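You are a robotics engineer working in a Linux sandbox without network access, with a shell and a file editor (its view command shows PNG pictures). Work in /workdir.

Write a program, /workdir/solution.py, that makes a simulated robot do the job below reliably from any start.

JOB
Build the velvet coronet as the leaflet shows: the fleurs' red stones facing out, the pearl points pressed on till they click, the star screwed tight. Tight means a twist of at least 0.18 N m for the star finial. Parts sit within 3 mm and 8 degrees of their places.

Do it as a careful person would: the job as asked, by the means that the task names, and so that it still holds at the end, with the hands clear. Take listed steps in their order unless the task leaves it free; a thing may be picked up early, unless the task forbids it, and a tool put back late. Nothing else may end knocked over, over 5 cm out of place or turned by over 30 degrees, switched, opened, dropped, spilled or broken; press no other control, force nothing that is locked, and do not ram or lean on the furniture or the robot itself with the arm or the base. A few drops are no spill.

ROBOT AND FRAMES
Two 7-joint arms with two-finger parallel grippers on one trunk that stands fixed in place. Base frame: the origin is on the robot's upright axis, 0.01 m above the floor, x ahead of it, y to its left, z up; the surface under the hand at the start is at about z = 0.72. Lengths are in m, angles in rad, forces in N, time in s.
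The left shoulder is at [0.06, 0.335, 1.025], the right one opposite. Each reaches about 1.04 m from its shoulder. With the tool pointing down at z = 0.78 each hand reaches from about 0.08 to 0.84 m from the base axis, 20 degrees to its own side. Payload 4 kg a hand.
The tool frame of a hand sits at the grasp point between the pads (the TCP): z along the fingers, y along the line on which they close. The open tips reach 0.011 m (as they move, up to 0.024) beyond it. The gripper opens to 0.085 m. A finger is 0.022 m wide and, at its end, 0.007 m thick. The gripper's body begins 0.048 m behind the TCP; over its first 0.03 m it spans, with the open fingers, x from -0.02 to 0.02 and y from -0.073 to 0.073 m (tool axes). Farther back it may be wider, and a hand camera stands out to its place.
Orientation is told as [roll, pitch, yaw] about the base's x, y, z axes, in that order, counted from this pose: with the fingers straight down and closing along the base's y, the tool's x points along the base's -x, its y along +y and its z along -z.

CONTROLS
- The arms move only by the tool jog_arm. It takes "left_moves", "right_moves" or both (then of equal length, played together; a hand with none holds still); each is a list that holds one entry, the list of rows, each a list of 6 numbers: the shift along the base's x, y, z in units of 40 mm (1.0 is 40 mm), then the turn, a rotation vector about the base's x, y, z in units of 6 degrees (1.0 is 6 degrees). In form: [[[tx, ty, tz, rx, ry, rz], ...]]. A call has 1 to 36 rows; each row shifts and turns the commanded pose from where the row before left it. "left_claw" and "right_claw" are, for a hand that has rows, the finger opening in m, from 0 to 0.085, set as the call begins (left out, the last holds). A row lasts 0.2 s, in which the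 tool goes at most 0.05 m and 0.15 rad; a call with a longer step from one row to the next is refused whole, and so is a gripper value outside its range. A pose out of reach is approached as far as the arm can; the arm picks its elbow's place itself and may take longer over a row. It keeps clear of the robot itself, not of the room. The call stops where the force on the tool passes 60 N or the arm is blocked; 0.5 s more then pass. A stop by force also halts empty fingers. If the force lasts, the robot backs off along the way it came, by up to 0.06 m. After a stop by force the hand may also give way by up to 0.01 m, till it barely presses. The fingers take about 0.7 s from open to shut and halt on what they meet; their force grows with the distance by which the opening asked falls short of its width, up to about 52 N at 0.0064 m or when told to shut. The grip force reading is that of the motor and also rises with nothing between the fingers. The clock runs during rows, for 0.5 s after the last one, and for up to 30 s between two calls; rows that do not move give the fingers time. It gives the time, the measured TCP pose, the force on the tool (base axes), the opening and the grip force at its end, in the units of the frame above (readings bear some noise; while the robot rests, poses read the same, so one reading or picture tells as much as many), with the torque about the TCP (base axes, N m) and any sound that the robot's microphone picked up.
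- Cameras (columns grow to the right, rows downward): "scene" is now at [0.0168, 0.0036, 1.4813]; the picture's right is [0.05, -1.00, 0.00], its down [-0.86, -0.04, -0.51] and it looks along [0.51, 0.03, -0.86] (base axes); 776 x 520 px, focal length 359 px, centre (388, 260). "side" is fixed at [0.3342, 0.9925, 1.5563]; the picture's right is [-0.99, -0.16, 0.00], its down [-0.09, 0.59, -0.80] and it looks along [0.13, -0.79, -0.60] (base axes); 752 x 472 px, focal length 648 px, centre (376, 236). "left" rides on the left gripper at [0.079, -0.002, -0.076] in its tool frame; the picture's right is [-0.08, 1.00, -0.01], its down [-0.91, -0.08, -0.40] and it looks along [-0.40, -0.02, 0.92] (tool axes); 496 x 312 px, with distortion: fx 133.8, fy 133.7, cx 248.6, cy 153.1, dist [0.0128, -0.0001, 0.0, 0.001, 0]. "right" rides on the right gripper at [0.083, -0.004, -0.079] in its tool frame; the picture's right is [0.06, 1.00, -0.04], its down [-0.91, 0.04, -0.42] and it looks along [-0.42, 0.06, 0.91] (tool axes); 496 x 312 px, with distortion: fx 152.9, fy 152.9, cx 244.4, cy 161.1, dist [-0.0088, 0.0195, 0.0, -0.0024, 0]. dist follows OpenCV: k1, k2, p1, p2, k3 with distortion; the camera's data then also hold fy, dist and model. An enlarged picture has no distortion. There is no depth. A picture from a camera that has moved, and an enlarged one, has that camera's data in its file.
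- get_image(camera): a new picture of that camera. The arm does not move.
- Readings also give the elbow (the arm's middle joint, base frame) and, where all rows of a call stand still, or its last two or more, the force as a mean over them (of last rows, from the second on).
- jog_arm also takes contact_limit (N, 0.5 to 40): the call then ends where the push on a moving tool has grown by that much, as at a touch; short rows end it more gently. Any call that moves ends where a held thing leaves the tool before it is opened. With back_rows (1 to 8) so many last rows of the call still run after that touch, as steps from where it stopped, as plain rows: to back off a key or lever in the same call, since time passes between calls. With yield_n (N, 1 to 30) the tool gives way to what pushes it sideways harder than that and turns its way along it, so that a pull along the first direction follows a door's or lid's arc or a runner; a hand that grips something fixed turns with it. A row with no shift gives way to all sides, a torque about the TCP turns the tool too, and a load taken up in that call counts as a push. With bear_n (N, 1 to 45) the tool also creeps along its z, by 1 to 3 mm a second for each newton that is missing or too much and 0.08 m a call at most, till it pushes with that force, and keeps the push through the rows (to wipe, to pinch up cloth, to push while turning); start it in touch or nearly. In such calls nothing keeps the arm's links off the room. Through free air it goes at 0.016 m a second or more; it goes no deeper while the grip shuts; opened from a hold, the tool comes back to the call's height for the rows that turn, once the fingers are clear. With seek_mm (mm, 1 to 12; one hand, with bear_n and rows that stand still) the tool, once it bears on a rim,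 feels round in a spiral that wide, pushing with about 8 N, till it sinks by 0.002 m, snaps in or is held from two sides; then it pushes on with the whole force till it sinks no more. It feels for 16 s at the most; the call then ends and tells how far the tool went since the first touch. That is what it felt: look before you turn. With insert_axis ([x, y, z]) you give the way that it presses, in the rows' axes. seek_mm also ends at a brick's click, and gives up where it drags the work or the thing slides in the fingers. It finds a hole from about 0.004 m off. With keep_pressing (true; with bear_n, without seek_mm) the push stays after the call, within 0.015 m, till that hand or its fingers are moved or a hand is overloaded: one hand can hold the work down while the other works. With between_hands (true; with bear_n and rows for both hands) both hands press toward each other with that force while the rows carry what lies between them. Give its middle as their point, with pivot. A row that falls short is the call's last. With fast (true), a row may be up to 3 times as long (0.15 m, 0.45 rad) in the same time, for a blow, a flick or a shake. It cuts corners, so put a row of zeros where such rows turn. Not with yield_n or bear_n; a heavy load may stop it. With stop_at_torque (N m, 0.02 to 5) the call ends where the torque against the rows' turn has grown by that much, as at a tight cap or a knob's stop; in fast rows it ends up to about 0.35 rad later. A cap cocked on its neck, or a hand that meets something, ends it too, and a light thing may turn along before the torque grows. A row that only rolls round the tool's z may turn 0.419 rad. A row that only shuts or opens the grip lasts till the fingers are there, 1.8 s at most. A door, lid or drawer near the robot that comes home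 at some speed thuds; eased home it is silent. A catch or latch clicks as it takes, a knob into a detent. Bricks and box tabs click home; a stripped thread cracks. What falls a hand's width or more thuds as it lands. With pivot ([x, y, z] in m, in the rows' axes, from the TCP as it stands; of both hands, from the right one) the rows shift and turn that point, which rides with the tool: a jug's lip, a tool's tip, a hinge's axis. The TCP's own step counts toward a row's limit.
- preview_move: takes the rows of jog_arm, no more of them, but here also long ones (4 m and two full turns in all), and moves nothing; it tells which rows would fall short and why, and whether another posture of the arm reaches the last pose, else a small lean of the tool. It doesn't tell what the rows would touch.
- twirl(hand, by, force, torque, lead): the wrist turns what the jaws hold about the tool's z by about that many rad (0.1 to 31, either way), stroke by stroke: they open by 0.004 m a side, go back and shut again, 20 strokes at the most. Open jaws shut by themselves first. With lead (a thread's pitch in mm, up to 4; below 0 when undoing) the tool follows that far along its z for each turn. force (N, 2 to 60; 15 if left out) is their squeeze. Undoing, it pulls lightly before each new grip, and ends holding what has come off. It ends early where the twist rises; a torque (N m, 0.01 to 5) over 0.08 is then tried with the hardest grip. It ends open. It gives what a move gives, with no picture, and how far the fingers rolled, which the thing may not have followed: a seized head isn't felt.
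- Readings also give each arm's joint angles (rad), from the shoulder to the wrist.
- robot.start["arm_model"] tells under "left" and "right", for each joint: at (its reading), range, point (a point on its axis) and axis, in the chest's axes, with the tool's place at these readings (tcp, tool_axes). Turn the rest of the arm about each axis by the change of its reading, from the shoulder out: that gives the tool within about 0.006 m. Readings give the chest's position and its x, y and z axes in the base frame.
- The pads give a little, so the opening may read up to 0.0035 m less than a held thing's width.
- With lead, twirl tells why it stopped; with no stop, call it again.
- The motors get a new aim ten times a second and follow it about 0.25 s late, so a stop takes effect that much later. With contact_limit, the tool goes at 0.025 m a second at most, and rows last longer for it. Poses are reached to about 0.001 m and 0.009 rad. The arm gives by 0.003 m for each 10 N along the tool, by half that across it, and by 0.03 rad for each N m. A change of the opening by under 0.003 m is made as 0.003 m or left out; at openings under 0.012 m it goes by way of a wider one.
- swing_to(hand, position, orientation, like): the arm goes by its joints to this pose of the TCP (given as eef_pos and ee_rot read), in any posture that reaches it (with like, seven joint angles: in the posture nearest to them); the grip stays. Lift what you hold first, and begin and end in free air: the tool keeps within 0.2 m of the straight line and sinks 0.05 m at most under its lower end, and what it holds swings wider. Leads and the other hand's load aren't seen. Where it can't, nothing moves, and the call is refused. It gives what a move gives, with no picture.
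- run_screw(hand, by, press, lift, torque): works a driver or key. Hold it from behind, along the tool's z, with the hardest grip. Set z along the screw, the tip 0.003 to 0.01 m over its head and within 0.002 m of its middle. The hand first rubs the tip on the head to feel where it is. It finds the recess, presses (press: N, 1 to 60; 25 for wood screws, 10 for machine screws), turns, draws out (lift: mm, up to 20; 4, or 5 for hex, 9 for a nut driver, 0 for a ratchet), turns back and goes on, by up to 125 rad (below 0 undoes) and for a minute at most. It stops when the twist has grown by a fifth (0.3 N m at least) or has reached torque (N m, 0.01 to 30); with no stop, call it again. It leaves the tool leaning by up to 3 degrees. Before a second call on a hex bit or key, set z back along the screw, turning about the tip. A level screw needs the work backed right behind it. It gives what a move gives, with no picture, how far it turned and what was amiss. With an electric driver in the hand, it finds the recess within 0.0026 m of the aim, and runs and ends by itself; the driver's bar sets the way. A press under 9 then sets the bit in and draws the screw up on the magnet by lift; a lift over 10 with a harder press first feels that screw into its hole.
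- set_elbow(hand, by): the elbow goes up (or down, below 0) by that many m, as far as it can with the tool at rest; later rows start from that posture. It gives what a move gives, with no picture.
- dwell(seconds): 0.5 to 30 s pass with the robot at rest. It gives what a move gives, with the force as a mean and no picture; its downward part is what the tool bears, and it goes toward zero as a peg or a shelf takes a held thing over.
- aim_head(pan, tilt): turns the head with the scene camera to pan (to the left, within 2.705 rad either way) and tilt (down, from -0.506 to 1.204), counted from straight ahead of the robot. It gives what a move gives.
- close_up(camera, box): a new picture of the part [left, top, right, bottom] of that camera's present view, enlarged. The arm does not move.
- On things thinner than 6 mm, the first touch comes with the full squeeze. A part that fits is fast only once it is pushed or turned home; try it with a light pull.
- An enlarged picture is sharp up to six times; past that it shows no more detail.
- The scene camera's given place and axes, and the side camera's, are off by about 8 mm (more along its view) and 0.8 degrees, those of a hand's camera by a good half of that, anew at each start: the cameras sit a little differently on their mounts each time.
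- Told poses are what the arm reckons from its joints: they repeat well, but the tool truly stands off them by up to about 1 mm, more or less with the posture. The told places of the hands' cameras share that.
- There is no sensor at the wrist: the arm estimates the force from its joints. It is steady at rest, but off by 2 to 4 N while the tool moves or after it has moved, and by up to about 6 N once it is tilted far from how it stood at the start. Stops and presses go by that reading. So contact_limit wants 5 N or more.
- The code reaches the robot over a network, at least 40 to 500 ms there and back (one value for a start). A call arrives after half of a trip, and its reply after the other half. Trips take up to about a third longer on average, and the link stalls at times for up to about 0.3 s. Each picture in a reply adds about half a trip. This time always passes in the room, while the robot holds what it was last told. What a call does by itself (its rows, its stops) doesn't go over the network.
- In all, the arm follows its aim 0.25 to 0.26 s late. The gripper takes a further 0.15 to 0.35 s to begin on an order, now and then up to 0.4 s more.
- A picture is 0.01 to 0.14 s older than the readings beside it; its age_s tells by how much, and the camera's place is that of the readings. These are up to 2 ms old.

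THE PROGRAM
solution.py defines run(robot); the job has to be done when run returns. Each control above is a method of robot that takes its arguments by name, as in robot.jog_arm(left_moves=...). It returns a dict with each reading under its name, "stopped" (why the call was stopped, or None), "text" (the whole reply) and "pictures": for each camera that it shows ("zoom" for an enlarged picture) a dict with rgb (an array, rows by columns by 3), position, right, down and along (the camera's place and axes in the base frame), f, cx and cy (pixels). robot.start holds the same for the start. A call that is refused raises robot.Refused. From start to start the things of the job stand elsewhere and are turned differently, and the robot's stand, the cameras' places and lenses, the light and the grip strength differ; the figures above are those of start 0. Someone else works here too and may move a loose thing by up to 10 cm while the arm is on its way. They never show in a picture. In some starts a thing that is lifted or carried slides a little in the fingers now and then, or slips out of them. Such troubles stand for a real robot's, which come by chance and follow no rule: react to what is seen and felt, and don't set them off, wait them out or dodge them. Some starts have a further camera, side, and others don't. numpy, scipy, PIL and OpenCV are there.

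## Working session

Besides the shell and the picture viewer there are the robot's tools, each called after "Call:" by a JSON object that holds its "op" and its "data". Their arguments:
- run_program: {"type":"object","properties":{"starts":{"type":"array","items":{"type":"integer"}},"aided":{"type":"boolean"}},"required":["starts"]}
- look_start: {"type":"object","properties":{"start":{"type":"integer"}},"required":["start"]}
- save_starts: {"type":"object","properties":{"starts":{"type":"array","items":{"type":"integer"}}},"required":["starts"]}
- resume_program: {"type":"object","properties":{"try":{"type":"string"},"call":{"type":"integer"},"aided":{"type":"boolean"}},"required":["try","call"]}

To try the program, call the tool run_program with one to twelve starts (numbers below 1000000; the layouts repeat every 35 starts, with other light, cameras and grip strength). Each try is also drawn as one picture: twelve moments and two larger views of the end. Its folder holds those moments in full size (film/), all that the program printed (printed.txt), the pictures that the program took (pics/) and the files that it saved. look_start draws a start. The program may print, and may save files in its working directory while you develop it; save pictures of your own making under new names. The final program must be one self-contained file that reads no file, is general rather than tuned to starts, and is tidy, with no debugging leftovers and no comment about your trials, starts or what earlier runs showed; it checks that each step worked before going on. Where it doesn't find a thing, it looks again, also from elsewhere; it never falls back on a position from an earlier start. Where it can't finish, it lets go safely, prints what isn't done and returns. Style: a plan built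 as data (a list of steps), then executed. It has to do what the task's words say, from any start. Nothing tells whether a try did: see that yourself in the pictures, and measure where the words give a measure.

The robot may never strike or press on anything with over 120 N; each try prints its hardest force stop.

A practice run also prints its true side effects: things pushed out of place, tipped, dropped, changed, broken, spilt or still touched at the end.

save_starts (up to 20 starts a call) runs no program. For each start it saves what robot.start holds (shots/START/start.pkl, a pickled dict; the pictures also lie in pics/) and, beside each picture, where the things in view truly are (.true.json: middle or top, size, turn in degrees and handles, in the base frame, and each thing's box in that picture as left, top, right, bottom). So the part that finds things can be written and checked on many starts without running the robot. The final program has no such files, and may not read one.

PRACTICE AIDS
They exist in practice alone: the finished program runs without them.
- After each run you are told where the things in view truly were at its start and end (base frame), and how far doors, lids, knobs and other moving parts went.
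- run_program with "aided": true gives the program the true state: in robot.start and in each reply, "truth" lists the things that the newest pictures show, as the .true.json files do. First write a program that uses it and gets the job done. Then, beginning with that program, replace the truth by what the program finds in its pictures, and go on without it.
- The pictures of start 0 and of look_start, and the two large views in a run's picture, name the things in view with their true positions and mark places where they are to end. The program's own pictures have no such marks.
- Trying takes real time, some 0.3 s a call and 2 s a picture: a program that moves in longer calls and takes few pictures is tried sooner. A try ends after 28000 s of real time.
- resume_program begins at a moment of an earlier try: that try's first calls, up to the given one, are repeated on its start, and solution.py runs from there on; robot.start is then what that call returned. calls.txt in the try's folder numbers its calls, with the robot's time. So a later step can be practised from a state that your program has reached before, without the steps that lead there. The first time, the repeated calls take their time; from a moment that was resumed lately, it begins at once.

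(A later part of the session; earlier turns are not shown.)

Call:
{"op": "run_program", "data": {"starts": [111,112,113,114,115,116,117,118,119,120,121,122]}}

```text
start 111: the program ran to its end; ended at 1278 s after 788 calls; force stops 0; side effects: none; picture: runs/042_start111/film.png
truly, at the start (base frame, m): coronet band middle [0.674, 0.041, 0.807], turned -79.0 degrees; velvet dome middle [0.561, 0.245, 0.768], turned -79.0 degrees; silver arch middle [0.672, 0.266, 0.773], turned -79.0 degrees; gold arch middle [0.735, 0.278, 0.776], turned -79.0 degrees; gold fleur middle [0.602, -0.114, 0.761], turned 103.0 degrees; gold fleur middle [0.667, -0.114, 0.762], turned 101.0 degrees; gold fleur middle [0.737, -0.101, 0.762], turned 101.0 degrees; gold fleur middle [0.807, -0.088, 0.762], turned 101.0 degrees; gold collar middle [0.686, -0.295, 0.731], turned 8.0 degrees; blue orb middle [0.726, -0.232, 0.744], turned -79.0 degrees; pearl point middle [0.589, -0.221, 0.737], turned -134.0 degrees; pearl point middle [0.634, -0.253, 0.737], turned -87.0 degrees; pearl point middle [0.609, -0.287, 0.737], turned 134.0 degrees; pearl point middle [0.83, -0.286, 0.728], turned -151.0 degrees; star finial middle [0.882, -0.264, 0.732], turned 12.0 degrees; coronet board middle [0.674, 0.041, 0.733], turned -79.0 degrees
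truly, at the end (base frame, m): coronet band middle [0.675, 0.04, 0.807], turned -81.0 degrees; velvet dome middle [0.675, 0.041, 0.788], turned -33.0 degrees; silver arch middle [0.675, 0.04, 0.793], turned -81.0 degrees; gold arch middle [0.675, 0.04, 0.796], turned 9.0 degrees; gold fleur middle [0.687, -0.034, 0.787], turned -81.0 degrees; gold fleur middle [0.749, 0.053, 0.787], turned 9.0 degrees; gold fleur middle [0.601, 0.028, 0.787], turned -171.0 degrees; gold fleur middle [0.662, 0.115, 0.787], turned 100.0 degrees; gold collar middle [0.675, 0.04, 0.843], turned 65.0 degrees; blue orb middle [0.675, 0.041, 0.862], turned -129.0 degrees; pearl point middle [0.615, 0.083, 0.791], turned -170.0 degrees; pearl point middle [0.718, 0.101, 0.791], turned -170.0 degrees; pearl point middle [0.735, -0.002, 0.791], turned 160.0 degrees; pearl point middle [0.632, -0.02, 0.791], turned -123.0 degrees; star finial middle [0.675, 0.04, 0.895], turned -12.0 degrees
The coronet is built.
real 2804 wait 2560 cpu 153 calls 788 pics 166

start 112: the program ran to its end; ended at 1211 s after 669 calls; force stops 0; side effects: none; picture: runs/042_start112/film.png
truly, at the start (base frame, m): coronet band middle [0.454, 0.066, 0.809], turned -76.0 degrees; velvet dome middle [0.331, 0.258, 0.772], turned -76.0 degrees; silver arch middle [0.438, 0.285, 0.776], turned -76.0 degrees; gold arch middle [0.499, 0.3, 0.779], turned -76.0 degrees; gold fleur middle [0.39, -0.102, 0.766], turned 104.0 degrees; gold fleur middle [0.457, -0.085, 0.766], turned 104.0 degrees; gold fleur middle [0.524, -0.068, 0.766], turned 104.0 degrees; gold fleur middle [0.591, -0.051, 0.766], turned 104.0 degrees; gold collar middle [0.441, -0.216, 0.739], turned -76.0 degrees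; blue orb middle [0.499, -0.299, 0.739], turned 139.0 degrees; pearl point middle [0.398, -0.218, 0.741], turned 162.0 degrees; pearl point middle [0.568, -0.295, 0.732], turned -113.0 degrees; pearl point middle [0.419, -0.286, 0.732], turned -118.0 degrees; pearl point middle [0.605, -0.108, 0.751], turned -76.0 degrees; star finial middle [0.599, -0.176, 0.753], turned -76.0 degrees; coronet leaflet middle [0.733, 0.164, 0.858], turned -72.0 degrees
truly, at the end (base frame, m): coronet band middle [0.453, 0.066, 0.809], turned -77.0 degrees; velvet dome middle [0.453, 0.065, 0.791], turned 98.0 degrees; silver arch middle [0.453, 0.066, 0.796], turned 103.0 degrees; gold arch middle [0.453, 0.065, 0.799], turned 13.0 degrees; gold fleur middle [0.524, 0.083, 0.79], turned 13.0 degrees; gold fleur middle [0.47, -0.006, 0.79], turned -76.0 degrees; gold fleur middle [0.435, 0.137, 0.79], turned 102.0 degrees; gold fleur middle [0.382, 0.049, 0.79], turned -165.0 degrees; gold collar middle [0.453, 0.066, 0.844], turned 93.0 degrees; blue orb middle [0.453, 0.065, 0.863], turned 149.0 degrees; pearl point middle [0.391, 0.103, 0.794], turned -90.0 degrees; pearl point middle [0.49, 0.127, 0.794], turned -92.0 degrees; pearl point middle [0.415, 0.004, 0.794], turned 119.0 degrees; pearl point middle [0.514, 0.028, 0.794], turned -92.0 degrees; star finial middle [0.453, 0.066, 0.895], turned -160.0 degrees
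The coronet is built.
real 2498 wait 2215 cpu 161 calls 669 pics 159

start 113: the program ran to its end; ended at 1293 s after 789 calls; force stops 0; side effects: none; picture: runs/042_start113/film.png
truly, at the start (base frame, m): coronet band middle [0.479, 0.057, 0.808], turned -76.0 degrees; velvet dome middle [0.353, 0.253, 0.769], turned -76.0 degrees; silver arch middle [0.463, 0.281, 0.774], turned -76.0 degrees; gold arch middle [0.525, 0.297, 0.777], turned -76.0 degrees; gold fleur middle [0.406, -0.102, 0.762], turned 90.0 degrees; gold fleur middle [0.481, -0.098, 0.763], turned 104.0 degrees; gold fleur middle [0.55, -0.08, 0.763], turned 104.0 degrees; gold fleur middle [0.618, -0.063, 0.763], turned 104.0 degrees; gold collar middle [0.439, -0.218, 0.736], turned -32.0 degrees; blue orb middle [0.547, -0.212, 0.745], turned -76.0 degrees; pearl point middle [0.506, -0.285, 0.729], turned 29.0 degrees; pearl point middle [0.54, -0.252, 0.738], turned 27.0 degrees; pearl point middle [0.455, -0.297, 0.729], turned 178.0 degrees; pearl point middle [0.705, -0.263, 0.729], turned 102.0 degrees; star finial middle [0.593, -0.267, 0.728], turned 173.0 degrees; coronet board middle [0.479, 0.057, 0.734], turned -76.0 degrees
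truly, at the end (base frame, m): coronet band middle [0.478, 0.058, 0.808], turned -75.0 degrees; velvet dome middle [0.478, 0.058, 0.789], turned -7.0 degrees; silver arch middle [0.478, 0.058, 0.794], turned 104.0 degrees; gold arch middle [0.477, 0.058, 0.797], turned -166.0 degrees; gold fleur middle [0.405, 0.039, 0.788], turned -166.0 degrees; gold fleur middle [0.459, 0.131, 0.788], turned 104.0 degrees; gold fleur middle [0.497, -0.014, 0.788], turned -75.0 degrees; gold fleur middle [0.551, 0.078, 0.788], turned 15.0 degrees; gold collar middle [0.477, 0.058, 0.844], turned -19.0 degrees; blue orb middle [0.478, 0.059, 0.862], turned 28.0 degrees; pearl point middle [0.515, 0.122, 0.791], turned 95.0 degrees; pearl point middle [0.542, 0.021, 0.791], turned 74.0 degrees; pearl point middle [0.414, 0.096, 0.791], turned 73.0 degrees; pearl point middle [0.441, -0.005, 0.791], turned 116.0 degrees; star finial middle [0.478, 0.058, 0.895], turned 56.0 degrees
The coronet is built.
real 2622 wait 2335 cpu 171 calls 789 pics 173

start 114: the program ran to its end; ended at 1215 s after 708 calls; force stops 0; side effects: none; picture: runs/042_start114/film.png
truly, at the start (base frame, m): coronet band middle [0.483, 0.073, 0.825], turned -95.0 degrees; velvet dome middle [0.427, 0.301, 0.786], turned -95.0 degrees; silver arch middle [0.54, 0.292, 0.791], turned -95.0 degrees; gold arch middle [0.604, 0.287, 0.794], turned -95.0 degrees; gold fleur middle [0.366, -0.043, 0.779], turned 99.0 degrees; gold fleur middle [0.436, -0.076, 0.78], turned 85.0 degrees; gold fleur middle [0.507, -0.081, 0.78], turned 85.0 degrees; gold fleur middle [0.578, -0.087, 0.78], turned 85.0 degrees; gold collar middle [0.373, -0.226, 0.753], turned 128.0 degrees;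 blue orb middle [0.448, -0.23, 0.762], turned 43.0 degrees; pearl point middle [0.357, -0.104, 0.755], turned 34.0 degrees; pearl point middle [0.336, -0.134, 0.755], turned 151.0 degrees; pearl point middle [0.382, -0.175, 0.755], turned -23.0 degrees; pearl point middle [0.586, -0.253, 0.755], turned -42.0 degrees; star finial middle [0.545, -0.212, 0.767], turned -95.0 degrees; coronet board middle [0.483, 0.073, 0.751], turned -95.0 degrees
truly, at the end (base frame, m): coronet band middle [0.484, 0.072, 0.825], turned -94.0 degrees; velvet dome middle [0.484, 0.072, 0.806], turned -166.0 degrees; silver arch middle [0.484, 0.072, 0.811], turned 85.0 degrees; gold arch middle [0.484, 0.072, 0.814], turned -4.0 degrees; gold fleur middle [0.479, -0.003, 0.806], turned -94.0 degrees; gold fleur middle [0.489, 0.148, 0.806], turned 84.0 degrees; gold fleur middle [0.408, 0.078, 0.806], turned 176.0 degrees; gold fleur middle [0.56, 0.067, 0.806], turned -3.0 degrees; gold collar middle [0.484, 0.072, 0.861], turned 60.0 degrees; blue orb middle [0.484, 0.073, 0.88], turned 38.0 degrees; pearl point middle [0.428, 0.024, 0.809], turned 118.0 degrees; pearl point middle [0.54, 0.121, 0.809], turned -31.0 degrees; pearl point middle [0.532, 0.016, 0.809], turned -101.0 degrees; pearl point middle [0.435, 0.129, 0.809], turned 86.0 degrees; star finial middle [0.484, 0.072, 0.914], turned 58.0 degrees
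The coronet is built.
real 2463 wait 2159 cpu 198 calls 708 pics 176

start 115: the program ran to its end; ended at 1203 s after 725 calls; force stops 0; side effects: none; picture: runs/042_start115/film.png
truly, at the start (base frame, m): coronet band middle [0.453, 0.159, 0.805], turned -77.0 degrees; velvet dome middle [0.335, 0.35, 0.768], turned -77.0 degrees; silver arch middle [0.441, 0.375, 0.772], turned -77.0 degrees; gold arch middle [0.502, 0.39, 0.775], turned -77.0 degrees; gold fleur middle [0.377, 0.018, 0.76], turned 96.0 degrees; gold fleur middle [0.454, 0.009, 0.761], turned 103.0 degrees; gold fleur middle [0.52, 0.025, 0.761], turned 103.0 degrees; gold fleur middle [0.587, 0.04, 0.761], turned 103.0 degrees; gold collar middle [0.413, -0.197, 0.727], turned 163.0 degrees; blue orb middle [0.596, -0.151, 0.735], turned -128.0 degrees; pearl point middle [0.482, -0.181, 0.729], turned 29.0 degrees; pearl point middle [0.527, -0.174, 0.729], turned -129.0 degrees; pearl point middle [0.534, -0.032, 0.747], turned -77.0 degrees; pearl point middle [0.6, -0.017, 0.747], turned -77.0 degrees; star finial middle [0.672, -0.098, 0.73], turned -173.0 degrees; coronet board middle [0.453, 0.159, 0.734], turned -77.0 degrees
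truly, at the end (base frame, m): coronet band middle [0.452, 0.159, 0.805], turned -77.0 degrees; velvet dome middle [0.452, 0.16, 0.787], turned -15.0 degrees; silver arch middle [0.453, 0.159, 0.791], turned 103.0 degrees; gold arch middle [0.452, 0.16, 0.794], turned 13.0 degrees; gold fleur middle [0.436, 0.231, 0.786], turned 104.0 degrees; gold fleur middle [0.468, 0.089, 0.786], turned -77.0 degrees; gold fleur middle [0.523, 0.176, 0.786], turned 13.0 degrees; gold fleur middle [0.382, 0.143, 0.786], turned -166.0 degrees; gold collar middle [0.452, 0.16, 0.84], turned -95.0 degrees; blue orb middle [0.452, 0.16, 0.858], turned 125.0 degrees; pearl point middle [0.415, 0.099, 0.789], turned -59.0 degrees; pearl point middle [0.392, 0.197, 0.789], turned -109.0 degrees; pearl point middle [0.49, 0.22, 0.789], turned 60.0 degrees; pearl point middle [0.513, 0.122, 0.789], turned -81.0 degrees; star finial middle [0.452, 0.159, 0.89], turned 70.0 degrees
The coronet is built.
real 2439 wait 2177 cpu 160 calls 725 pics 170

start 116: the program ran to its end; ended at 1322 s after 770 calls; force stops 0; side effects: none; picture: runs/042_start116/film.png
truly, at the start (base frame, m): coronet band middle [0.553, 0.009, 0.823], turned -97.0 degrees; velvet dome middle [0.507, 0.241, 0.784], turned -97.0 degrees; silver arch middle [0.621, 0.226, 0.788], turned -97.0 degrees; gold arch middle [0.721, 0.303, 0.787], turned 24.0 degrees; gold fleur middle [0.431, -0.143, 0.776], turned 94.0 degrees; gold fleur middle [0.498, -0.139, 0.777], turned 83.0 degrees; gold fleur middle [0.569, -0.148, 0.777], turned 83.0 degrees; gold fleur middle [0.641, -0.157, 0.777], turned 83.0 degrees; gold collar middle [0.493, -0.301, 0.75], turned 92.0 degrees; blue orb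 middle [0.518, -0.27, 0.759], turned -97.0 degrees; pearl point middle [0.387, -0.296, 0.752], turned -77.0 degrees; pearl point middle [0.433, -0.284, 0.752], turned 14.0 degrees; pearl point middle [0.408, -0.25, 0.752], turned 125.0 degrees; pearl point middle [0.633, -0.218, 0.762], turned -97.0 degrees; star finial middle [0.668, -0.318, 0.747], turned -41.0 degrees; coronet board middle [0.553, 0.009, 0.748], turned -97.0 degrees
truly, at the end (base frame, m): coronet band middle [0.554, 0.01, 0.823], turned -100.0 degrees; velvet dome middle [0.554, 0.009, 0.804], turned -134.0 degrees; silver arch middle [0.554, 0.009, 0.809], turned -101.0 degrees; gold arch middle [0.554, 0.01, 0.812], turned -10.0 degrees; gold fleur middle [0.54, -0.065, 0.803], turned -98.0 degrees; gold fleur middle [0.628, -0.003, 0.803], turned -10.0 degrees; gold fleur middle [0.567, 0.085, 0.803], turned 79.0 degrees; gold fleur middle [0.478, 0.023, 0.803], turned 170.0 degrees; gold collar middle [0.553, 0.01, 0.859], turned -179.0 degrees; blue orb middle [0.554, 0.009, 0.878], turned 138.0 degrees; pearl point middle [0.511, 0.071, 0.806], turned -115.0 degrees; pearl point middle [0.492, -0.033, 0.806], turned 62.0 degrees; pearl point middle [0.615, 0.052, 0.806], turned -100.0 degrees; pearl point middle [0.596, -0.052, 0.806], turned 11.0 degrees; star finial middle [0.554, 0.01, 0.912], turned -164.0 degrees
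The coronet is built.
real 2598 wait 2306 cpu 184 calls 770 pics 186

start 117: the program ran to its end; ended at 1285 s after 772 calls; force stops 0; side effects: none; picture: runs/042_start117/film.png
truly, at the start (base frame, m): coronet band middle [0.64, 0.056, 0.82], turned -127.0 degrees; velvet dome middle [0.709, 0.266, 0.783], turned -127.0 degrees; silver arch middle [0.795, 0.202, 0.787], turned -127.0 degrees; gold arch middle [0.844, 0.166, 0.79], turned -127.0 degrees; gold fleur middle [0.468, -0.011, 0.776], turned 48.0 degrees; gold fleur middle [0.528, -0.039, 0.777], turned 53.0 degrees; gold fleur middle [0.582, -0.079, 0.777], turned 53.0 degrees; gold fleur middle [0.635, -0.119, 0.777], turned 53.0 degrees; gold collar middle [0.374, -0.108, 0.751], turned 99.0 degrees; blue orb middle [0.499, -0.258, 0.751], turned 76.0 degrees; pearl point middle [0.479, -0.193, 0.753], turned -160.0 degrees; pearl point middle [0.385, -0.177, 0.745], turned -73.0 degrees; pearl point middle [0.365, -0.149, 0.745], turned -92.0 degrees; pearl point middle [0.42, -0.231, 0.745], turned 42.0 degrees; star finial middle [0.515, -0.298, 0.744], turned -127.0 degrees; coronet board middle [0.64, 0.056, 0.75], turned -127.0 degrees
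truly, at the end (base frame, m): coronet band middle [0.64, 0.057, 0.82], turned -128.0 degrees; velvet dome middle [0.64, 0.057, 0.801], turned 65.0 degrees; silver arch middle [0.64, 0.057, 0.806], turned -128.0 degrees; gold arch middle [0.64, 0.057, 0.809], turned 143.0 degrees; gold fleur middle [0.584, 0.1, 0.801], turned 142.0 degrees; gold fleur middle [0.596, 0.001, 0.801], turned -128.0 degrees; gold fleur middle [0.697, 0.014, 0.801], turned -38.0 degrees; gold fleur middle [0.683, 0.114, 0.801], turned 52.0 degrees; gold collar middle [0.64, 0.057, 0.854], turned 29.0 degrees; blue orb middle [0.64, 0.057, 0.871], turned -91.0 degrees; pearl point middle [0.571, 0.048, 0.804], turned 51.0 degrees; pearl point middle [0.709, 0.066, 0.804], turned -165.0 degrees; pearl point middle [0.631, 0.126, 0.804], turned -128.0 degrees; pearl point middle [0.649, -0.013, 0.804], turned 39.0 degrees; star finial middle [0.64, 0.057, 0.903], turned 113.0 degrees
The coronet is built.
real 2653 wait 2363 cpu 190 calls 772 pics 172

start 118: the program ran to its end; ended at 1177 s after 731 calls; force stops 0; side effects: none; picture: runs/042_start118/film.png
truly, at the start (base frame, m): coronet band middle [0.623, 0.02, 0.822], turned -101.0 degrees; velvet dome middle [0.593, 0.242, 0.785], turned -101.0 degrees; silver arch middle [0.7, 0.222, 0.789], turned -101.0 degrees; gold arch middle [0.817, 0.27, 0.788], turned 177.0 degrees; gold fleur middle [0.5, -0.115, 0.778], turned 73.0 degrees; gold fleur middle [0.563, -0.115, 0.779], turned 79.0 degrees; gold fleur middle [0.629, -0.128, 0.779], turned 79.0 degrees; gold fleur middle [0.696, -0.141, 0.779], turned 79.0 degrees; gold collar middle [0.494, -0.226, 0.753], turned -101.0 degrees; blue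 orb middle [0.573, -0.272, 0.761], turned -52.0 degrees; pearl point middle [0.494, -0.148, 0.754], turned 138.0 degrees; pearl point middle [0.456, -0.206, 0.754], turned -83.0 degrees; pearl point middle [0.618, -0.185, 0.765], turned -101.0 degrees; pearl point middle [0.607, -0.339, 0.746], turned -8.0 degrees; star finial middle [0.721, -0.316, 0.745], turned -123.0 degrees; coronet board middle [0.623, 0.02, 0.751], turned -101.0 degrees
truly, at the end (base frame, m): coronet band middle [0.626, 0.023, 0.822], turned -99.0 degrees; velvet dome middle [0.627, 0.023, 0.803], turned 177.0 degrees; silver arch middle [0.626, 0.023, 0.808], turned -99.0 degrees; gold arch middle [0.626, 0.023, 0.811], turned 171.0 degrees; gold fleur middle [0.615, -0.048, 0.803], turned -99.0 degrees; gold fleur middle [0.638, 0.094, 0.803], turned 81.0 degrees; gold fleur middle [0.555, 0.034, 0.803], turned 170.0 degrees; gold fleur middle [0.697, 0.011, 0.803], turned -9.0 degrees; gold collar middle [0.626, 0.022, 0.856], turned -8.0 degrees; blue orb middle [0.625, 0.022, 0.874], turned 80.0 degrees; pearl point middle [0.683, 0.064, 0.806], turned -100.0 degrees; pearl point middle [0.568, -0.018, 0.806], turned 174.0 degrees; pearl point middle [0.667, -0.035, 0.806], turned -49.0 degrees; pearl point middle [0.585, 0.08, 0.806], turned 95.0 degrees; star finial middle [0.626, 0.023, 0.906], turned 52.0 degrees
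The coronet is built.
real 2414 wait 2149 cpu 175 calls 731 pics 161

start 119: the program ran to its end; ended at 1550 s after 781 calls; force stops 0; side effects: none; picture: runs/042_start119/film.png
truly, at the start (base frame, m): coronet band middle [0.466, 0.047, 0.821], turned -79.0 degrees; velvet dome middle [0.357, 0.242, 0.784], turned -79.0 degrees; silver arch middle [0.464, 0.262, 0.789], turned -79.0 degrees; gold arch middle [0.524, 0.274, 0.792], turned -79.0 degrees; gold fleur middle [0.394, -0.114, 0.778], turned 101.0 degrees; gold fleur middle [0.46, -0.101, 0.778], turned 101.0 degrees; gold fleur middle [0.527, -0.089, 0.778], turned 101.0 degrees; gold fleur middle [0.593, -0.076, 0.778], turned 101.0 degrees; gold collar middle [0.406, -0.315, 0.744], turned -96.0 degrees; blue orb middle [0.525, -0.292, 0.752], turned 11.0 degrees; pearl point middle [0.607, -0.261, 0.746], turned 23.0 degrees; pearl point middle [0.559, -0.242, 0.754], turned 115.0 degrees; pearl point middle [0.538, -0.146, 0.764], turned -79.0 degrees; pearl point middle [0.571, -0.288, 0.746], turned 53.0 degrees; star finial middle [0.663, -0.266, 0.745], turned 85.0 degrees; coronet leaflet middle [0.725, 0.204, 0.872], turned -75.0 degrees
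truly, at the end (base frame, m): coronet band middle [0.466, 0.047, 0.821], turned -79.0 degrees; velvet dome middle [0.466, 0.048, 0.803], turned 120.0 degrees; silver arch middle [0.466, 0.047, 0.808], turned -79.0 degrees; gold arch middle [0.465, 0.047, 0.811], turned 11.0 degrees; gold fleur middle [0.452, 0.118, 0.803], turned 102.0 degrees; gold fleur middle [0.395, 0.034, 0.803], turned -169.0 degrees; gold fleur middle [0.48, -0.024, 0.803], turned -78.0 degrees; gold fleur middle [0.536, 0.062, 0.803], turned 11.0 degrees; gold collar middle [0.465, 0.047, 0.856], turned 143.0 degrees; blue orb middle [0.465, 0.047, 0.874], turned -87.0 degrees; pearl point middle [0.426, -0.011, 0.806], turned -167.0 degrees; pearl point middle [0.505, 0.106, 0.806], turned 38.0 degrees; pearl point middle [0.524, 0.008, 0.806], turned -32.0 degrees; pearl point middle [0.407, 0.087, 0.806], turned -35.0 degrees; star finial middle [0.466, 0.047, 0.905], turned 179.0 degrees
truly, parts that move: teal mailer left front ear turns from 90 (shut) to 0 (open) degrees: -0 at the start, -0 to -0 on the way, -0 at the end; teal mailer front wall turns from 90 (shut) to 0 (open) degrees: 0 at the start, 0 to 0 on the way, 0 at the end
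The coronet is built.
real 2797 wait 2528 cpu 180 calls 781 pics 191

start 120: the simulator could not run this start; take another

start 121: the program ran to its end; ended at 1262 s after 772 calls; force stops 0; side effects: none; picture: runs/042_start121/film.png
truly, at the start (base frame, m): coronet band middle [0.461, 0.037, 0.818], turned -96.0 degrees; velvet dome middle [0.411, 0.264, 0.78], turned -96.0 degrees; silver arch middle [0.523, 0.252, 0.785], turned -96.0 degrees; gold arch middle [0.587, 0.246, 0.788], turned -96.0 degrees; gold fleur middle [0.351, -0.082, 0.773], turned 84.0 degrees; gold fleur middle [0.41, -0.109, 0.774], turned 84.0 degrees; gold fleur middle [0.48, -0.117, 0.774], turned 84.0 degrees; gold fleur middle [0.55, -0.124, 0.774], turned 84.0 degrees; gold collar middle [0.348, -0.23, 0.747], turned -96.0 degrees; blue orb middle [0.431, -0.239, 0.755], turned -96.0 degrees; pearl point middle [0.299, -0.239, 0.748], turned 173.0 degrees; pearl point middle [0.347, -0.316, 0.74], turned -33.0 degrees; pearl point middle [0.473, -0.177, 0.759], turned -96.0 degrees; pearl point middle [0.56, -0.304, 0.745], turned -62.0 degrees; star finial middle [0.428, -0.309, 0.739], turned 62.0 degrees; coronet board middle [0.461, 0.037, 0.745], turned -96.0 degrees
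truly, at the end (base frame, m): coronet band middle [0.46, 0.035, 0.818], turned -76.0 degrees; velvet dome middle [0.461, 0.035, 0.799], turned -21.0 degrees; silver arch middle [0.461, 0.036, 0.805], turned -76.0 degrees; gold arch middle [0.461, 0.035, 0.807], turned 13.0 degrees; gold fleur middle [0.478, -0.038, 0.799], turned -76.0 degrees; gold fleur middle [0.443, 0.109, 0.799], turned 102.0 degrees; gold fleur middle [0.387, 0.018, 0.799], turned -166.0 degrees; gold fleur middle [0.533, 0.053, 0.799], turned 13.0 degrees; gold collar middle [0.46, 0.035, 0.854], turned 2.0 degrees; blue orb middle [0.46, 0.035, 0.873], turned 16.0 degrees; pearl point middle [0.499, 0.098, 0.802], turned -16.0 degrees; pearl point middle [0.398, 0.074, 0.802], turned 127.0 degrees; pearl point middle [0.523, -0.003, 0.802], turned -128.0 degrees; pearl point middle [0.422, -0.028, 0.802], turned 128.0 degrees; star finial middle [0.46, 0.035, 0.906], turned -67.0 degrees
The coronet is built.
real 2518 wait 2255 cpu 165 calls 772 pics 183

start 122: the program ran to its end; ended at 1397 s after 832 calls; force stops 0; side effects: none; picture: runs/042_start122/film.png
truly, at the start (base frame, m): coronet band middle [0.574, 0.057, 0.816], turned -100.0 degrees; velvet dome middle [0.523, 0.385, 0.778], turned -158.0 degrees; silver arch middle [0.652, 0.266, 0.783], turned -100.0 degrees; gold arch middle [0.715, 0.255, 0.786], turned -100.0 degrees; gold fleur middle [0.439, -0.091, 0.771], turned 79.0 degrees; gold fleur middle [0.513, -0.084, 0.772], turned 80.0 degrees; gold fleur middle [0.582, -0.097, 0.772], turned 80.0 degrees; gold fleur middle [0.651, -0.109, 0.772], turned 80.0 degrees; gold collar middle [0.439, -0.151, 0.745], turned -129.0 degrees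; blue orb middle [0.588, -0.293, 0.745], turned -165.0 degrees; pearl point middle [0.547, -0.256, 0.747], turned 2.0 degrees; pearl point middle [0.413, -0.282, 0.738], turned 74.0 degrees; pearl point middle [0.571, -0.156, 0.757], turned -100.0 degrees; pearl point middle [0.64, -0.168, 0.757], turned -100.0 degrees; star finial middle [0.67, -0.306, 0.737], turned 71.0 degrees; coronet board middle [0.574, 0.057, 0.743], turned -100.0 degrees
truly, at the end (base frame, m): coronet band middle [0.575, 0.057, 0.816], turned -101.0 degrees; velvet dome middle [0.574, 0.057, 0.798], turned -78.0 degrees; silver arch middle [0.575, 0.058, 0.803], turned 80.0 degrees; gold arch middle [0.575, 0.057, 0.805], turned -11.0 degrees; gold fleur middle [0.56, -0.016, 0.797], turned -100.0 degrees; gold fleur middle [0.648, 0.044, 0.797], turned -10.0 degrees; gold fleur middle [0.589, 0.131, 0.797], turned 79.0 degrees; gold fleur middle [0.501, 0.071, 0.797], turned 169.0 degrees; gold collar middle [0.575, 0.058, 0.852], turned -44.0 degrees; blue orb middle [0.575, 0.058, 0.871], turned 41.0 degrees; pearl point middle [0.514, 0.016, 0.8], turned -103.0 degrees; pearl point middle [0.533, 0.118, 0.8], turned -42.0 degrees; pearl point middle [0.635, 0.099, 0.8], turned -176.0 degrees; pearl point middle [0.616, -0.003, 0.8], turned -74.0 degrees; star finial middle [0.575, 0.057, 0.903], turned -76.0 degrees
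truly, parts that move: teal mailer right inner wall turns from 90 (shut) to 0 (open) degrees: -0 at the start, -0 to -0 on the way, -0 at the end
The coronet is built.
real 2999 wait 2774 cpu 149 calls 832 pics 170
```

```bash
cd /workdir && ls runs | tail -15 && grep "TROUBLE\|inplace False" runs/042_*/trace.txt | cut -c1-220; cat build.sh; wc -l src/*
```

```text
041_start59
041_start66
041_start87
042_start111
042_start112
042_start113
042_start114
042_start115
042_start116
042_start117
042_start118
042_start119
042_start120
042_start121
042_start122
runs/042_start113/trace.txt:[787]  inplace False 0.28 (0.5 0.2 0.3 2.5 2.5 -11.0) t0
runs/042_start114/trace.txt:[380] TROUBLE the part has slipped
runs/042_start115/trace.txt:[703]  inplace False 0.64 (0.5 3.3 -1.1 -11.1 4.0 -0.1) t0
runs/042_start116/trace.txt:[65] TROUBLE the part has slipped
runs/042_start116/trace.txt:[556] TROUBLE the part has slipped
runs/042_start117/trace.txt:[404] TROUBLE there is no room to grip the dome
runs/042_start117/trace.txt:[410] TROUBLE there is no room to grip the dome
runs/042_start119/trace.txt:[223] TROUBLE the part has slipped
runs/042_start119/trace.txt:[264] TROUBLE the part has slipped
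runs/042_start119/trace.txt:[427] TROUBLE the fingers have not got hold of the part
runs/042_start121/trace.txt:[156] TROUBLE the fleur at 180 degrees has not gone in
runs/042_start121/trace.txt:[480] TROUBLE the part has slipped
runs/042_start122/trace.txt:[810]  inplace False 0.63 (1.4 -3.1 -0.6 10.7 2.8 1.7) t0
#!/bin/bash
cd /workdir
if [ "$1" = final ]; then cat src/[a-y]_*.py > solution.py; else cat src/[a-y]_*.py $1 dev/z_trace.py dev/z_dev.py > solution.py; fi
python3 -c "import solution" && wc -l solution.py
   103 src/a_geom.py
   401 src/b_vision.py
   166 src/c_models.py
   268 src/d_rig.py
   179 src/e_parts.py
   136 src/f_bench.py
   196 src/g_motion.py
   166 src/h_setup.py
   198 src/i_sight.py
   189 src/j_plan.py
   431 src/k_work.py
  2433 total
```

```bash
cd /workdir && ls runs/042_start121 && cut -c1-200 runs/042_start121/trace.txt | head -150
```

```text
calls.txt
film
film.png
pics
printed.txt
rec.pkl
solution.py
states.pkl
trace.txt
[53] bearings k 103.95 t0 table (374.2 116.2 -0.1)
[53] survey fl:152,107 fl:153,-35 fl:132,-97 fl:153,37 pe:330,135 pe:292,-132 pe:363,-75 pe:211,36 do:-221,-74 si:-221,39 go:-221,103 co:277,-84 or:278,1 st:348,4
[53] STEP the fleur at 0 degrees clock 77.90
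[59]  inspect fleur (132.0 -96.6 30.8) 0.57 t0
[65]  confirm (0.1 0.1 0.1 -0.4 0.2 -0.3) 0.40 low 0.08 t0
[65]  close_in left fit tilt0 w4 open18 cost 1.6
[67]  gripped 4.80 (0.6 -0.2 0.5 0.0 -0.1 -0.2)
[76]  aim (-0.1 0.4 -0.0 -0.5 -0.1 -0.2) band (-0.1 -0.2 0.0) t0 part t0
[76]  insert left fit tilt0 w4 open8 cost 1.6
[78]   ! jog_arm touch 
[78]  inserted (0.5 0.5 -0.2 -0.2 0.0 -0.0) F (0.4 -0.7 1.7)
[83]  inplace True 0.43 (0.5 1.0 0.4 0.6 0.3 -1.1) t0
[83] STEP the fleur at 90 degrees clock 154.60
[91]  inspect fleur (152.3 106.1 32.3) 0.56 t0
[94]  confirm (0.0 0.1 -0.1 0.4 -0.0 0.0) 0.42 low 1.34 t0
[94]  close_in left fit tilt0 w4 open18 cost 1.3
[96]  gripped 4.80 (0.4 -0.1 -0.6 -0.1 -0.0 -0.1)
[105]  aim (-0.0 0.1 0.1 -0.0 -0.1 -1.3) band (0.4 0.4 -0.1) t0 part t0
[105]  insert left fit tilt0 w4 open8 cost 1.3
[107]   ! jog_arm touch 
[107]  inserted (0.9 -0.5 -0.3 0.1 -0.2 0.0) F (-0.3 -1.1 -0.4)
[112]  inplace True 0.41 (0.9 -0.2 0.1 0.1 -0.3 -2.2) t0
[112] STEP the fleur at 180 degrees clock 192.30
[120]  inspect fleur (152.4 -35.2 32.6) 0.40 t1
[123]  confirm (0.1 -0.3 0.5 -0.1 0.2 0.0) 0.39 low 2.00 t2
[123]  close_in left fit tilt1 w4 open18 cost 1.4
[125]  gripped 4.80 (0.5 0.0 -0.1 0.1 -0.0 0.2)
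[134]  aim (-0.0 -0.2 0.8 0.8 -0.4 -2.4) band (1.0 -0.3 0.1) t0 part t1
[134]  insert left fit tilt1 w4 open8 cost 1.5
[136]   ! jog_arm touch 
[139]   ! jog_arm touch 
[142]   ! jog_arm touch 
[145]   ! jog_arm touch 
[148]   ! jog_arm touch 
[151]   ! jog_arm touch 
[154]   ! jog_arm touch 
[156] TROUBLE the fleur at 180 degrees has not gone in
[156] STEP the fleur at 180 degrees clock 255.30
[167]  aim (0.4 0.1 2.4 0.3 1.0 -0.4) band (-0.2 -1.5 -0.3) t0 part t1
[167]  insert left fit tilt1 w4 open8 cost 4.3
[169]   ! jog_arm touch 
[169]  inserted (0.0 0.6 1.2 -0.1 -0.1 -0.0) F (1.1 -1.2 0.6)
[174]  inplace True 0.38 (-0.2 -0.1 0.9 0.1 0.5 -1.5) t0
[174] STEP the fleur at 270 degrees clock 273.90
[182]  inspect fleur (152.3 35.5 32.2) 0.53 t0
[185]  confirm (0.0 -0.0 -0.1 0.2 -0.0 -0.1) 0.39 low 1.32 t0
[185]  close_in left fit tilt0 w4 open18 cost 1.4
[187]  gripped 4.80 (0.6 0.2 0.4 -0.2 0.0 -0.4)
[196]  aim (0.0 -0.0 -0.0 0.3 0.5 1.0) band (-0.1 0.2 -0.2) t0 part t1
[196]  insert left fit tilt1 w4 open8 cost 1.3
[198]   ! jog_arm touch 
[198]  inserted (0.4 -0.2 0.3 0.2 0.1 -0.1) F (-0.2 -0.8 0.1)
[203]  inplace True 0.41 (0.6 -0.3 0.9 0.5 0.1 -0.2) t0
[203] STEP the pearl point at 45 degrees clock 315.50
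[211]  inspect pearl point (211.1 35.4 18.5) 0.79 t0
[214]  confirm (0.2 0.0 -0.4 0.2 0.1 0.0) 0.74 low 0.76 t0
[214]  close_in left fit tilt0 w14 open28 cost 0.0
[216]  gripped 14.00 (0.2 -0.2 0.3 -0.1 0.1 -0.1)
[225]  aim (-0.2 -0.7 -0.5 3.1 -0.1 -0.0) band (0.1 -0.2 0.4) t0 part t3
[225]  insert left fit tilt3 w14 open28 cost 0.0
[227]   ! jog_arm touch 
[227]  inserted (0.1 -0.0 1.2 0.1 0.1 0.0) F (1.4 -0.7 2.5)
[233]   ! jog_arm  snap
[233]  bear (-0.1 0.1 -1.7 0.2 0.1 -0.1) F (1.7 -2.0 38.7)
[238]  inplace True 0.67 (0.1 0.4 -0.3 0.6 -1.8 -4.0) t0
[238] STEP the pearl point at 135 degrees clock 369.00
[246]  inspect pearl point (292.5 -131.5 7.8) 0.66 t88
[249]  confirm (0.1 0.1 -0.1 0.0 0.2 -0.1) 0.80 low 0.93 t88
[249]  close_in left pass tilt2 w12 open20 cost 4.3
[251]  gripped 12.50 (-0.0 -0.3 -0.1 -0.0 -0.0 0.0)
[252]  hand_over (220.0 0.0 90.0)
[258]  confirm (-0.3 -0.0 0.3 -0.3 0.5 0.8) 0.66 low 76.03 t55
[258]  close_in right fit tilt55 w14 open28 cost 0.7
[260]  gripped 14.00 (-0.3 -0.5 0.6 -0.2 -0.2 -0.2)
[272]  aim (-0.1 0.3 0.7 -0.1 1.6 0.2) band (-0.1 -0.3 -0.5) t0 part t2
[272]  insert right fit tilt2 w14 open28 cost 0.0
[274]   ! jog_arm touch 
[274]  inserted (-0.7 0.2 0.7 0.1 0.2 -0.1) F (0.9 4.2 2.3)
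[280]   ! jog_arm  snap
[280]  bear (0.3 0.3 -1.6 -0.5 -0.3 0.1) F (0.7 3.6 41.3)
[285]  inplace True 0.64 (-0.7 0.1 -0.5 -1.7 -0.1 -2.6) t0
[285] STEP the pearl point at 225 degrees clock 448.80
[293]  inspect pearl point (363.0 -74.8 -1.1) 0.58 t88
[296]  confirm (-0.3 0.0 -0.0 0.7 -1.0 0.0) 0.74 low 0.91 t89
[296]  close_in left pass tilt2 w12 open20 cost 5.7
[298]  gripped 12.50 (0.5 -0.8 -0.6 -0.2 0.0 0.1)
[299]  hand_over (220.0 0.0 90.0)
[305]  confirm (-0.4 -0.4 -1.0 -0.5 -0.1 -0.1) 0.41 low 73.64 t55
[305]  close_in right fit tilt55 w14 open28 cost 0.9
[307]  gripped 14.00 (-0.2 -0.5 0.8 -0.0 0.1 0.2)
[319]  aim (-0.9 0.3 0.1 0.2 0.2 0.0) band (-0.3 -0.1 0.5) t0 part t0
[319]  insert right fit tilt0 w14 open28 cost 0.0
[321]   ! jog_arm touch 
[321]  inserted (0.2 0.4 0.9 -0.3 0.1 0.0) F (1.2 2.1 2.1)
[326]   ! jog_arm  snap
[326]  bear (-0.5 0.0 -1.9 -0.5 0.5 -0.3) F (3.6 3.3 37.0)
[331]  inplace True 0.61 (-0.1 -0.2 -0.6 -1.2 -1.0 -2.0) t0
[331] STEP the pearl point at 315 degrees clock 525.90
[339]  inspect pearl point (328.9 135.5 3.6) 0.69 t69
[343]  confirm (0.2 0.1 -0.0 -0.3 -0.2 0.0) 0.73 low 0.13 t69
[343]  close_in right pass tilt13 w12 open26 cost 11.7
[345]  gripped 12.50 (0.1 0.1 0.3 -0.1 -0.3 -0.3)
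[346]  hand_over (-200.0 -70.0 140.0)
[352]  confirm (0.3 -0.1 2.0 0.0 0.3 -0.1) 0.42 low 123.25 t25
[352]  close_in left fit tilt55 w14 open28 cost 2.6
[354]  gripped 14.00 (0.1 -0.8 -0.4 -0.1 -0.2 -0.0)
[366]  aim (0.3 -0.1 -0.5 0.1 1.3 -0.1) band (-0.4 0.6 -0.0) t0 part t1
[366]  insert left fit tilt31 w14 open28 cost 1.1
[368]   ! jog_arm touch 
[368]  inserted (0.5 -0.5 0.9 -0.2 -0.1 0.1) F (0.5 -2.0 4.9)
[371]   ! jog_arm  snap
[371]  bear (-0.1 0.2 -1.2 0.2 0.0 -0.1) F (-0.6 -1.4 29.4)
[376]  inplace True 0.57 (1.2 -1.9 0.5 1.0 0.4 3.6) t0
[376] STEP the dome clock 606.60
[384]  inspect dome (-220.6 -74.0 39.0) 0.55 t0
[387]  confirm (-0.0 0.2 -0.2 -0.2 -0.0 0.0) 0.51 low 0.27 t0
[387]  close_in left fit tilt0 w18 open32 cost 0.6
[389]  gripped 17.20 (0.6 0.0 -0.4 -0.3 0.0 -0.1)
[398]  aim (0.6 0.4 -0.1 -0.2 0.4 0.1) band (0.4 -0.4 0.4) t0 part t0
[398]  insert left fit tilt0 w18 open32 cost 0.6
[401]   ! jog_arm touch 
[401]  inserted (0.3 -0.4 0.2 -0.1 0.1 -0.0) F (-0.1 -1.3 1.2)
[406]  inplace True 0.47 (-0.0 -0.4 0.8 -0.1 0.1 -2.3) t0
[406] STEP the silver arch clock 650.60
[414]  inspect silver arch (-221.1 39.0 45.9) 0.31 t0
[417]  confirm (-0.0 0.1 -0.1 0.1 0.1 -0.0) 0.46 low 1.23 t0
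[417]  close_in left fit tilt0 w14 open28 cost 0.0
[419]  gripped 13.60 (0.3 0.2 -0.9 -0.1 -0.0 -0.4)
[428]  aim (0.1 0.1 1.2 0.3 0.1 0.3) band (-0.0 -0.0 0.3) t0 part t0
[428]  insert left fit tilt1 w14 open28 cost 0.0
[430]   ! jog_arm touch 
[430]  inserted (-0.2 -0.2 -0.2 0.2 0.2 -0.0) F (-3.1 -0.8 3.0)
[435]  inplace True 0.47 (-0.0 0.1 0.3 0.1 0.2 -0.1) t0
[435] STEP the gold arch clock 692.20
[443]  inspect gold arch (-220.9 103.3 48.5) 0.51 t1
[446]  confirm (-0.2 0.1 -0.0 0.0 0.1 -0.1) 0.60 low 0.66 t0
[446]  close_in left fit tilt1 w14 open28 cost 0.0
[448]  gripped 13.60 (0.5 -0.4 0.1 0.1 -0.2 -0.0)
[457]  aim (0.3 0.2 -0.0 -0.3 0.0 0.0) band (0.3 -0.2 -0.1) t0 part t0
[457]  insert left fit tilt1 w14 open28 cost 0.0
[459]   ! jog_arm touch 
[459]  inserted (0.5 -0.6 0.4 0.1 -0.3 -0.1) F (-0.9 -0.4 1.0)
[464]  inplace True 0.49 (0.2 -0.8 0.7 0.0 -0.1 -0.1) t0
[464] STEP the collar clock 736.90
[472]  inspect collar (277.7 -83.6 6.3) 0.59 t5
[475]  confirm (0.0 0.0 -0.2 0.7 -0.6 0.0) 0.65 low 0.20 t6
[475]  close_in left fit tilt5 w32 open46 cost 1.9
[477]  gripped 31.20 (-0.3 -0.1 0.4 0.0 -0.0 -0.1)
[480]   ! jog_arm the held thing left the tool thud
[480] TROUBLE the part has slipped
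```

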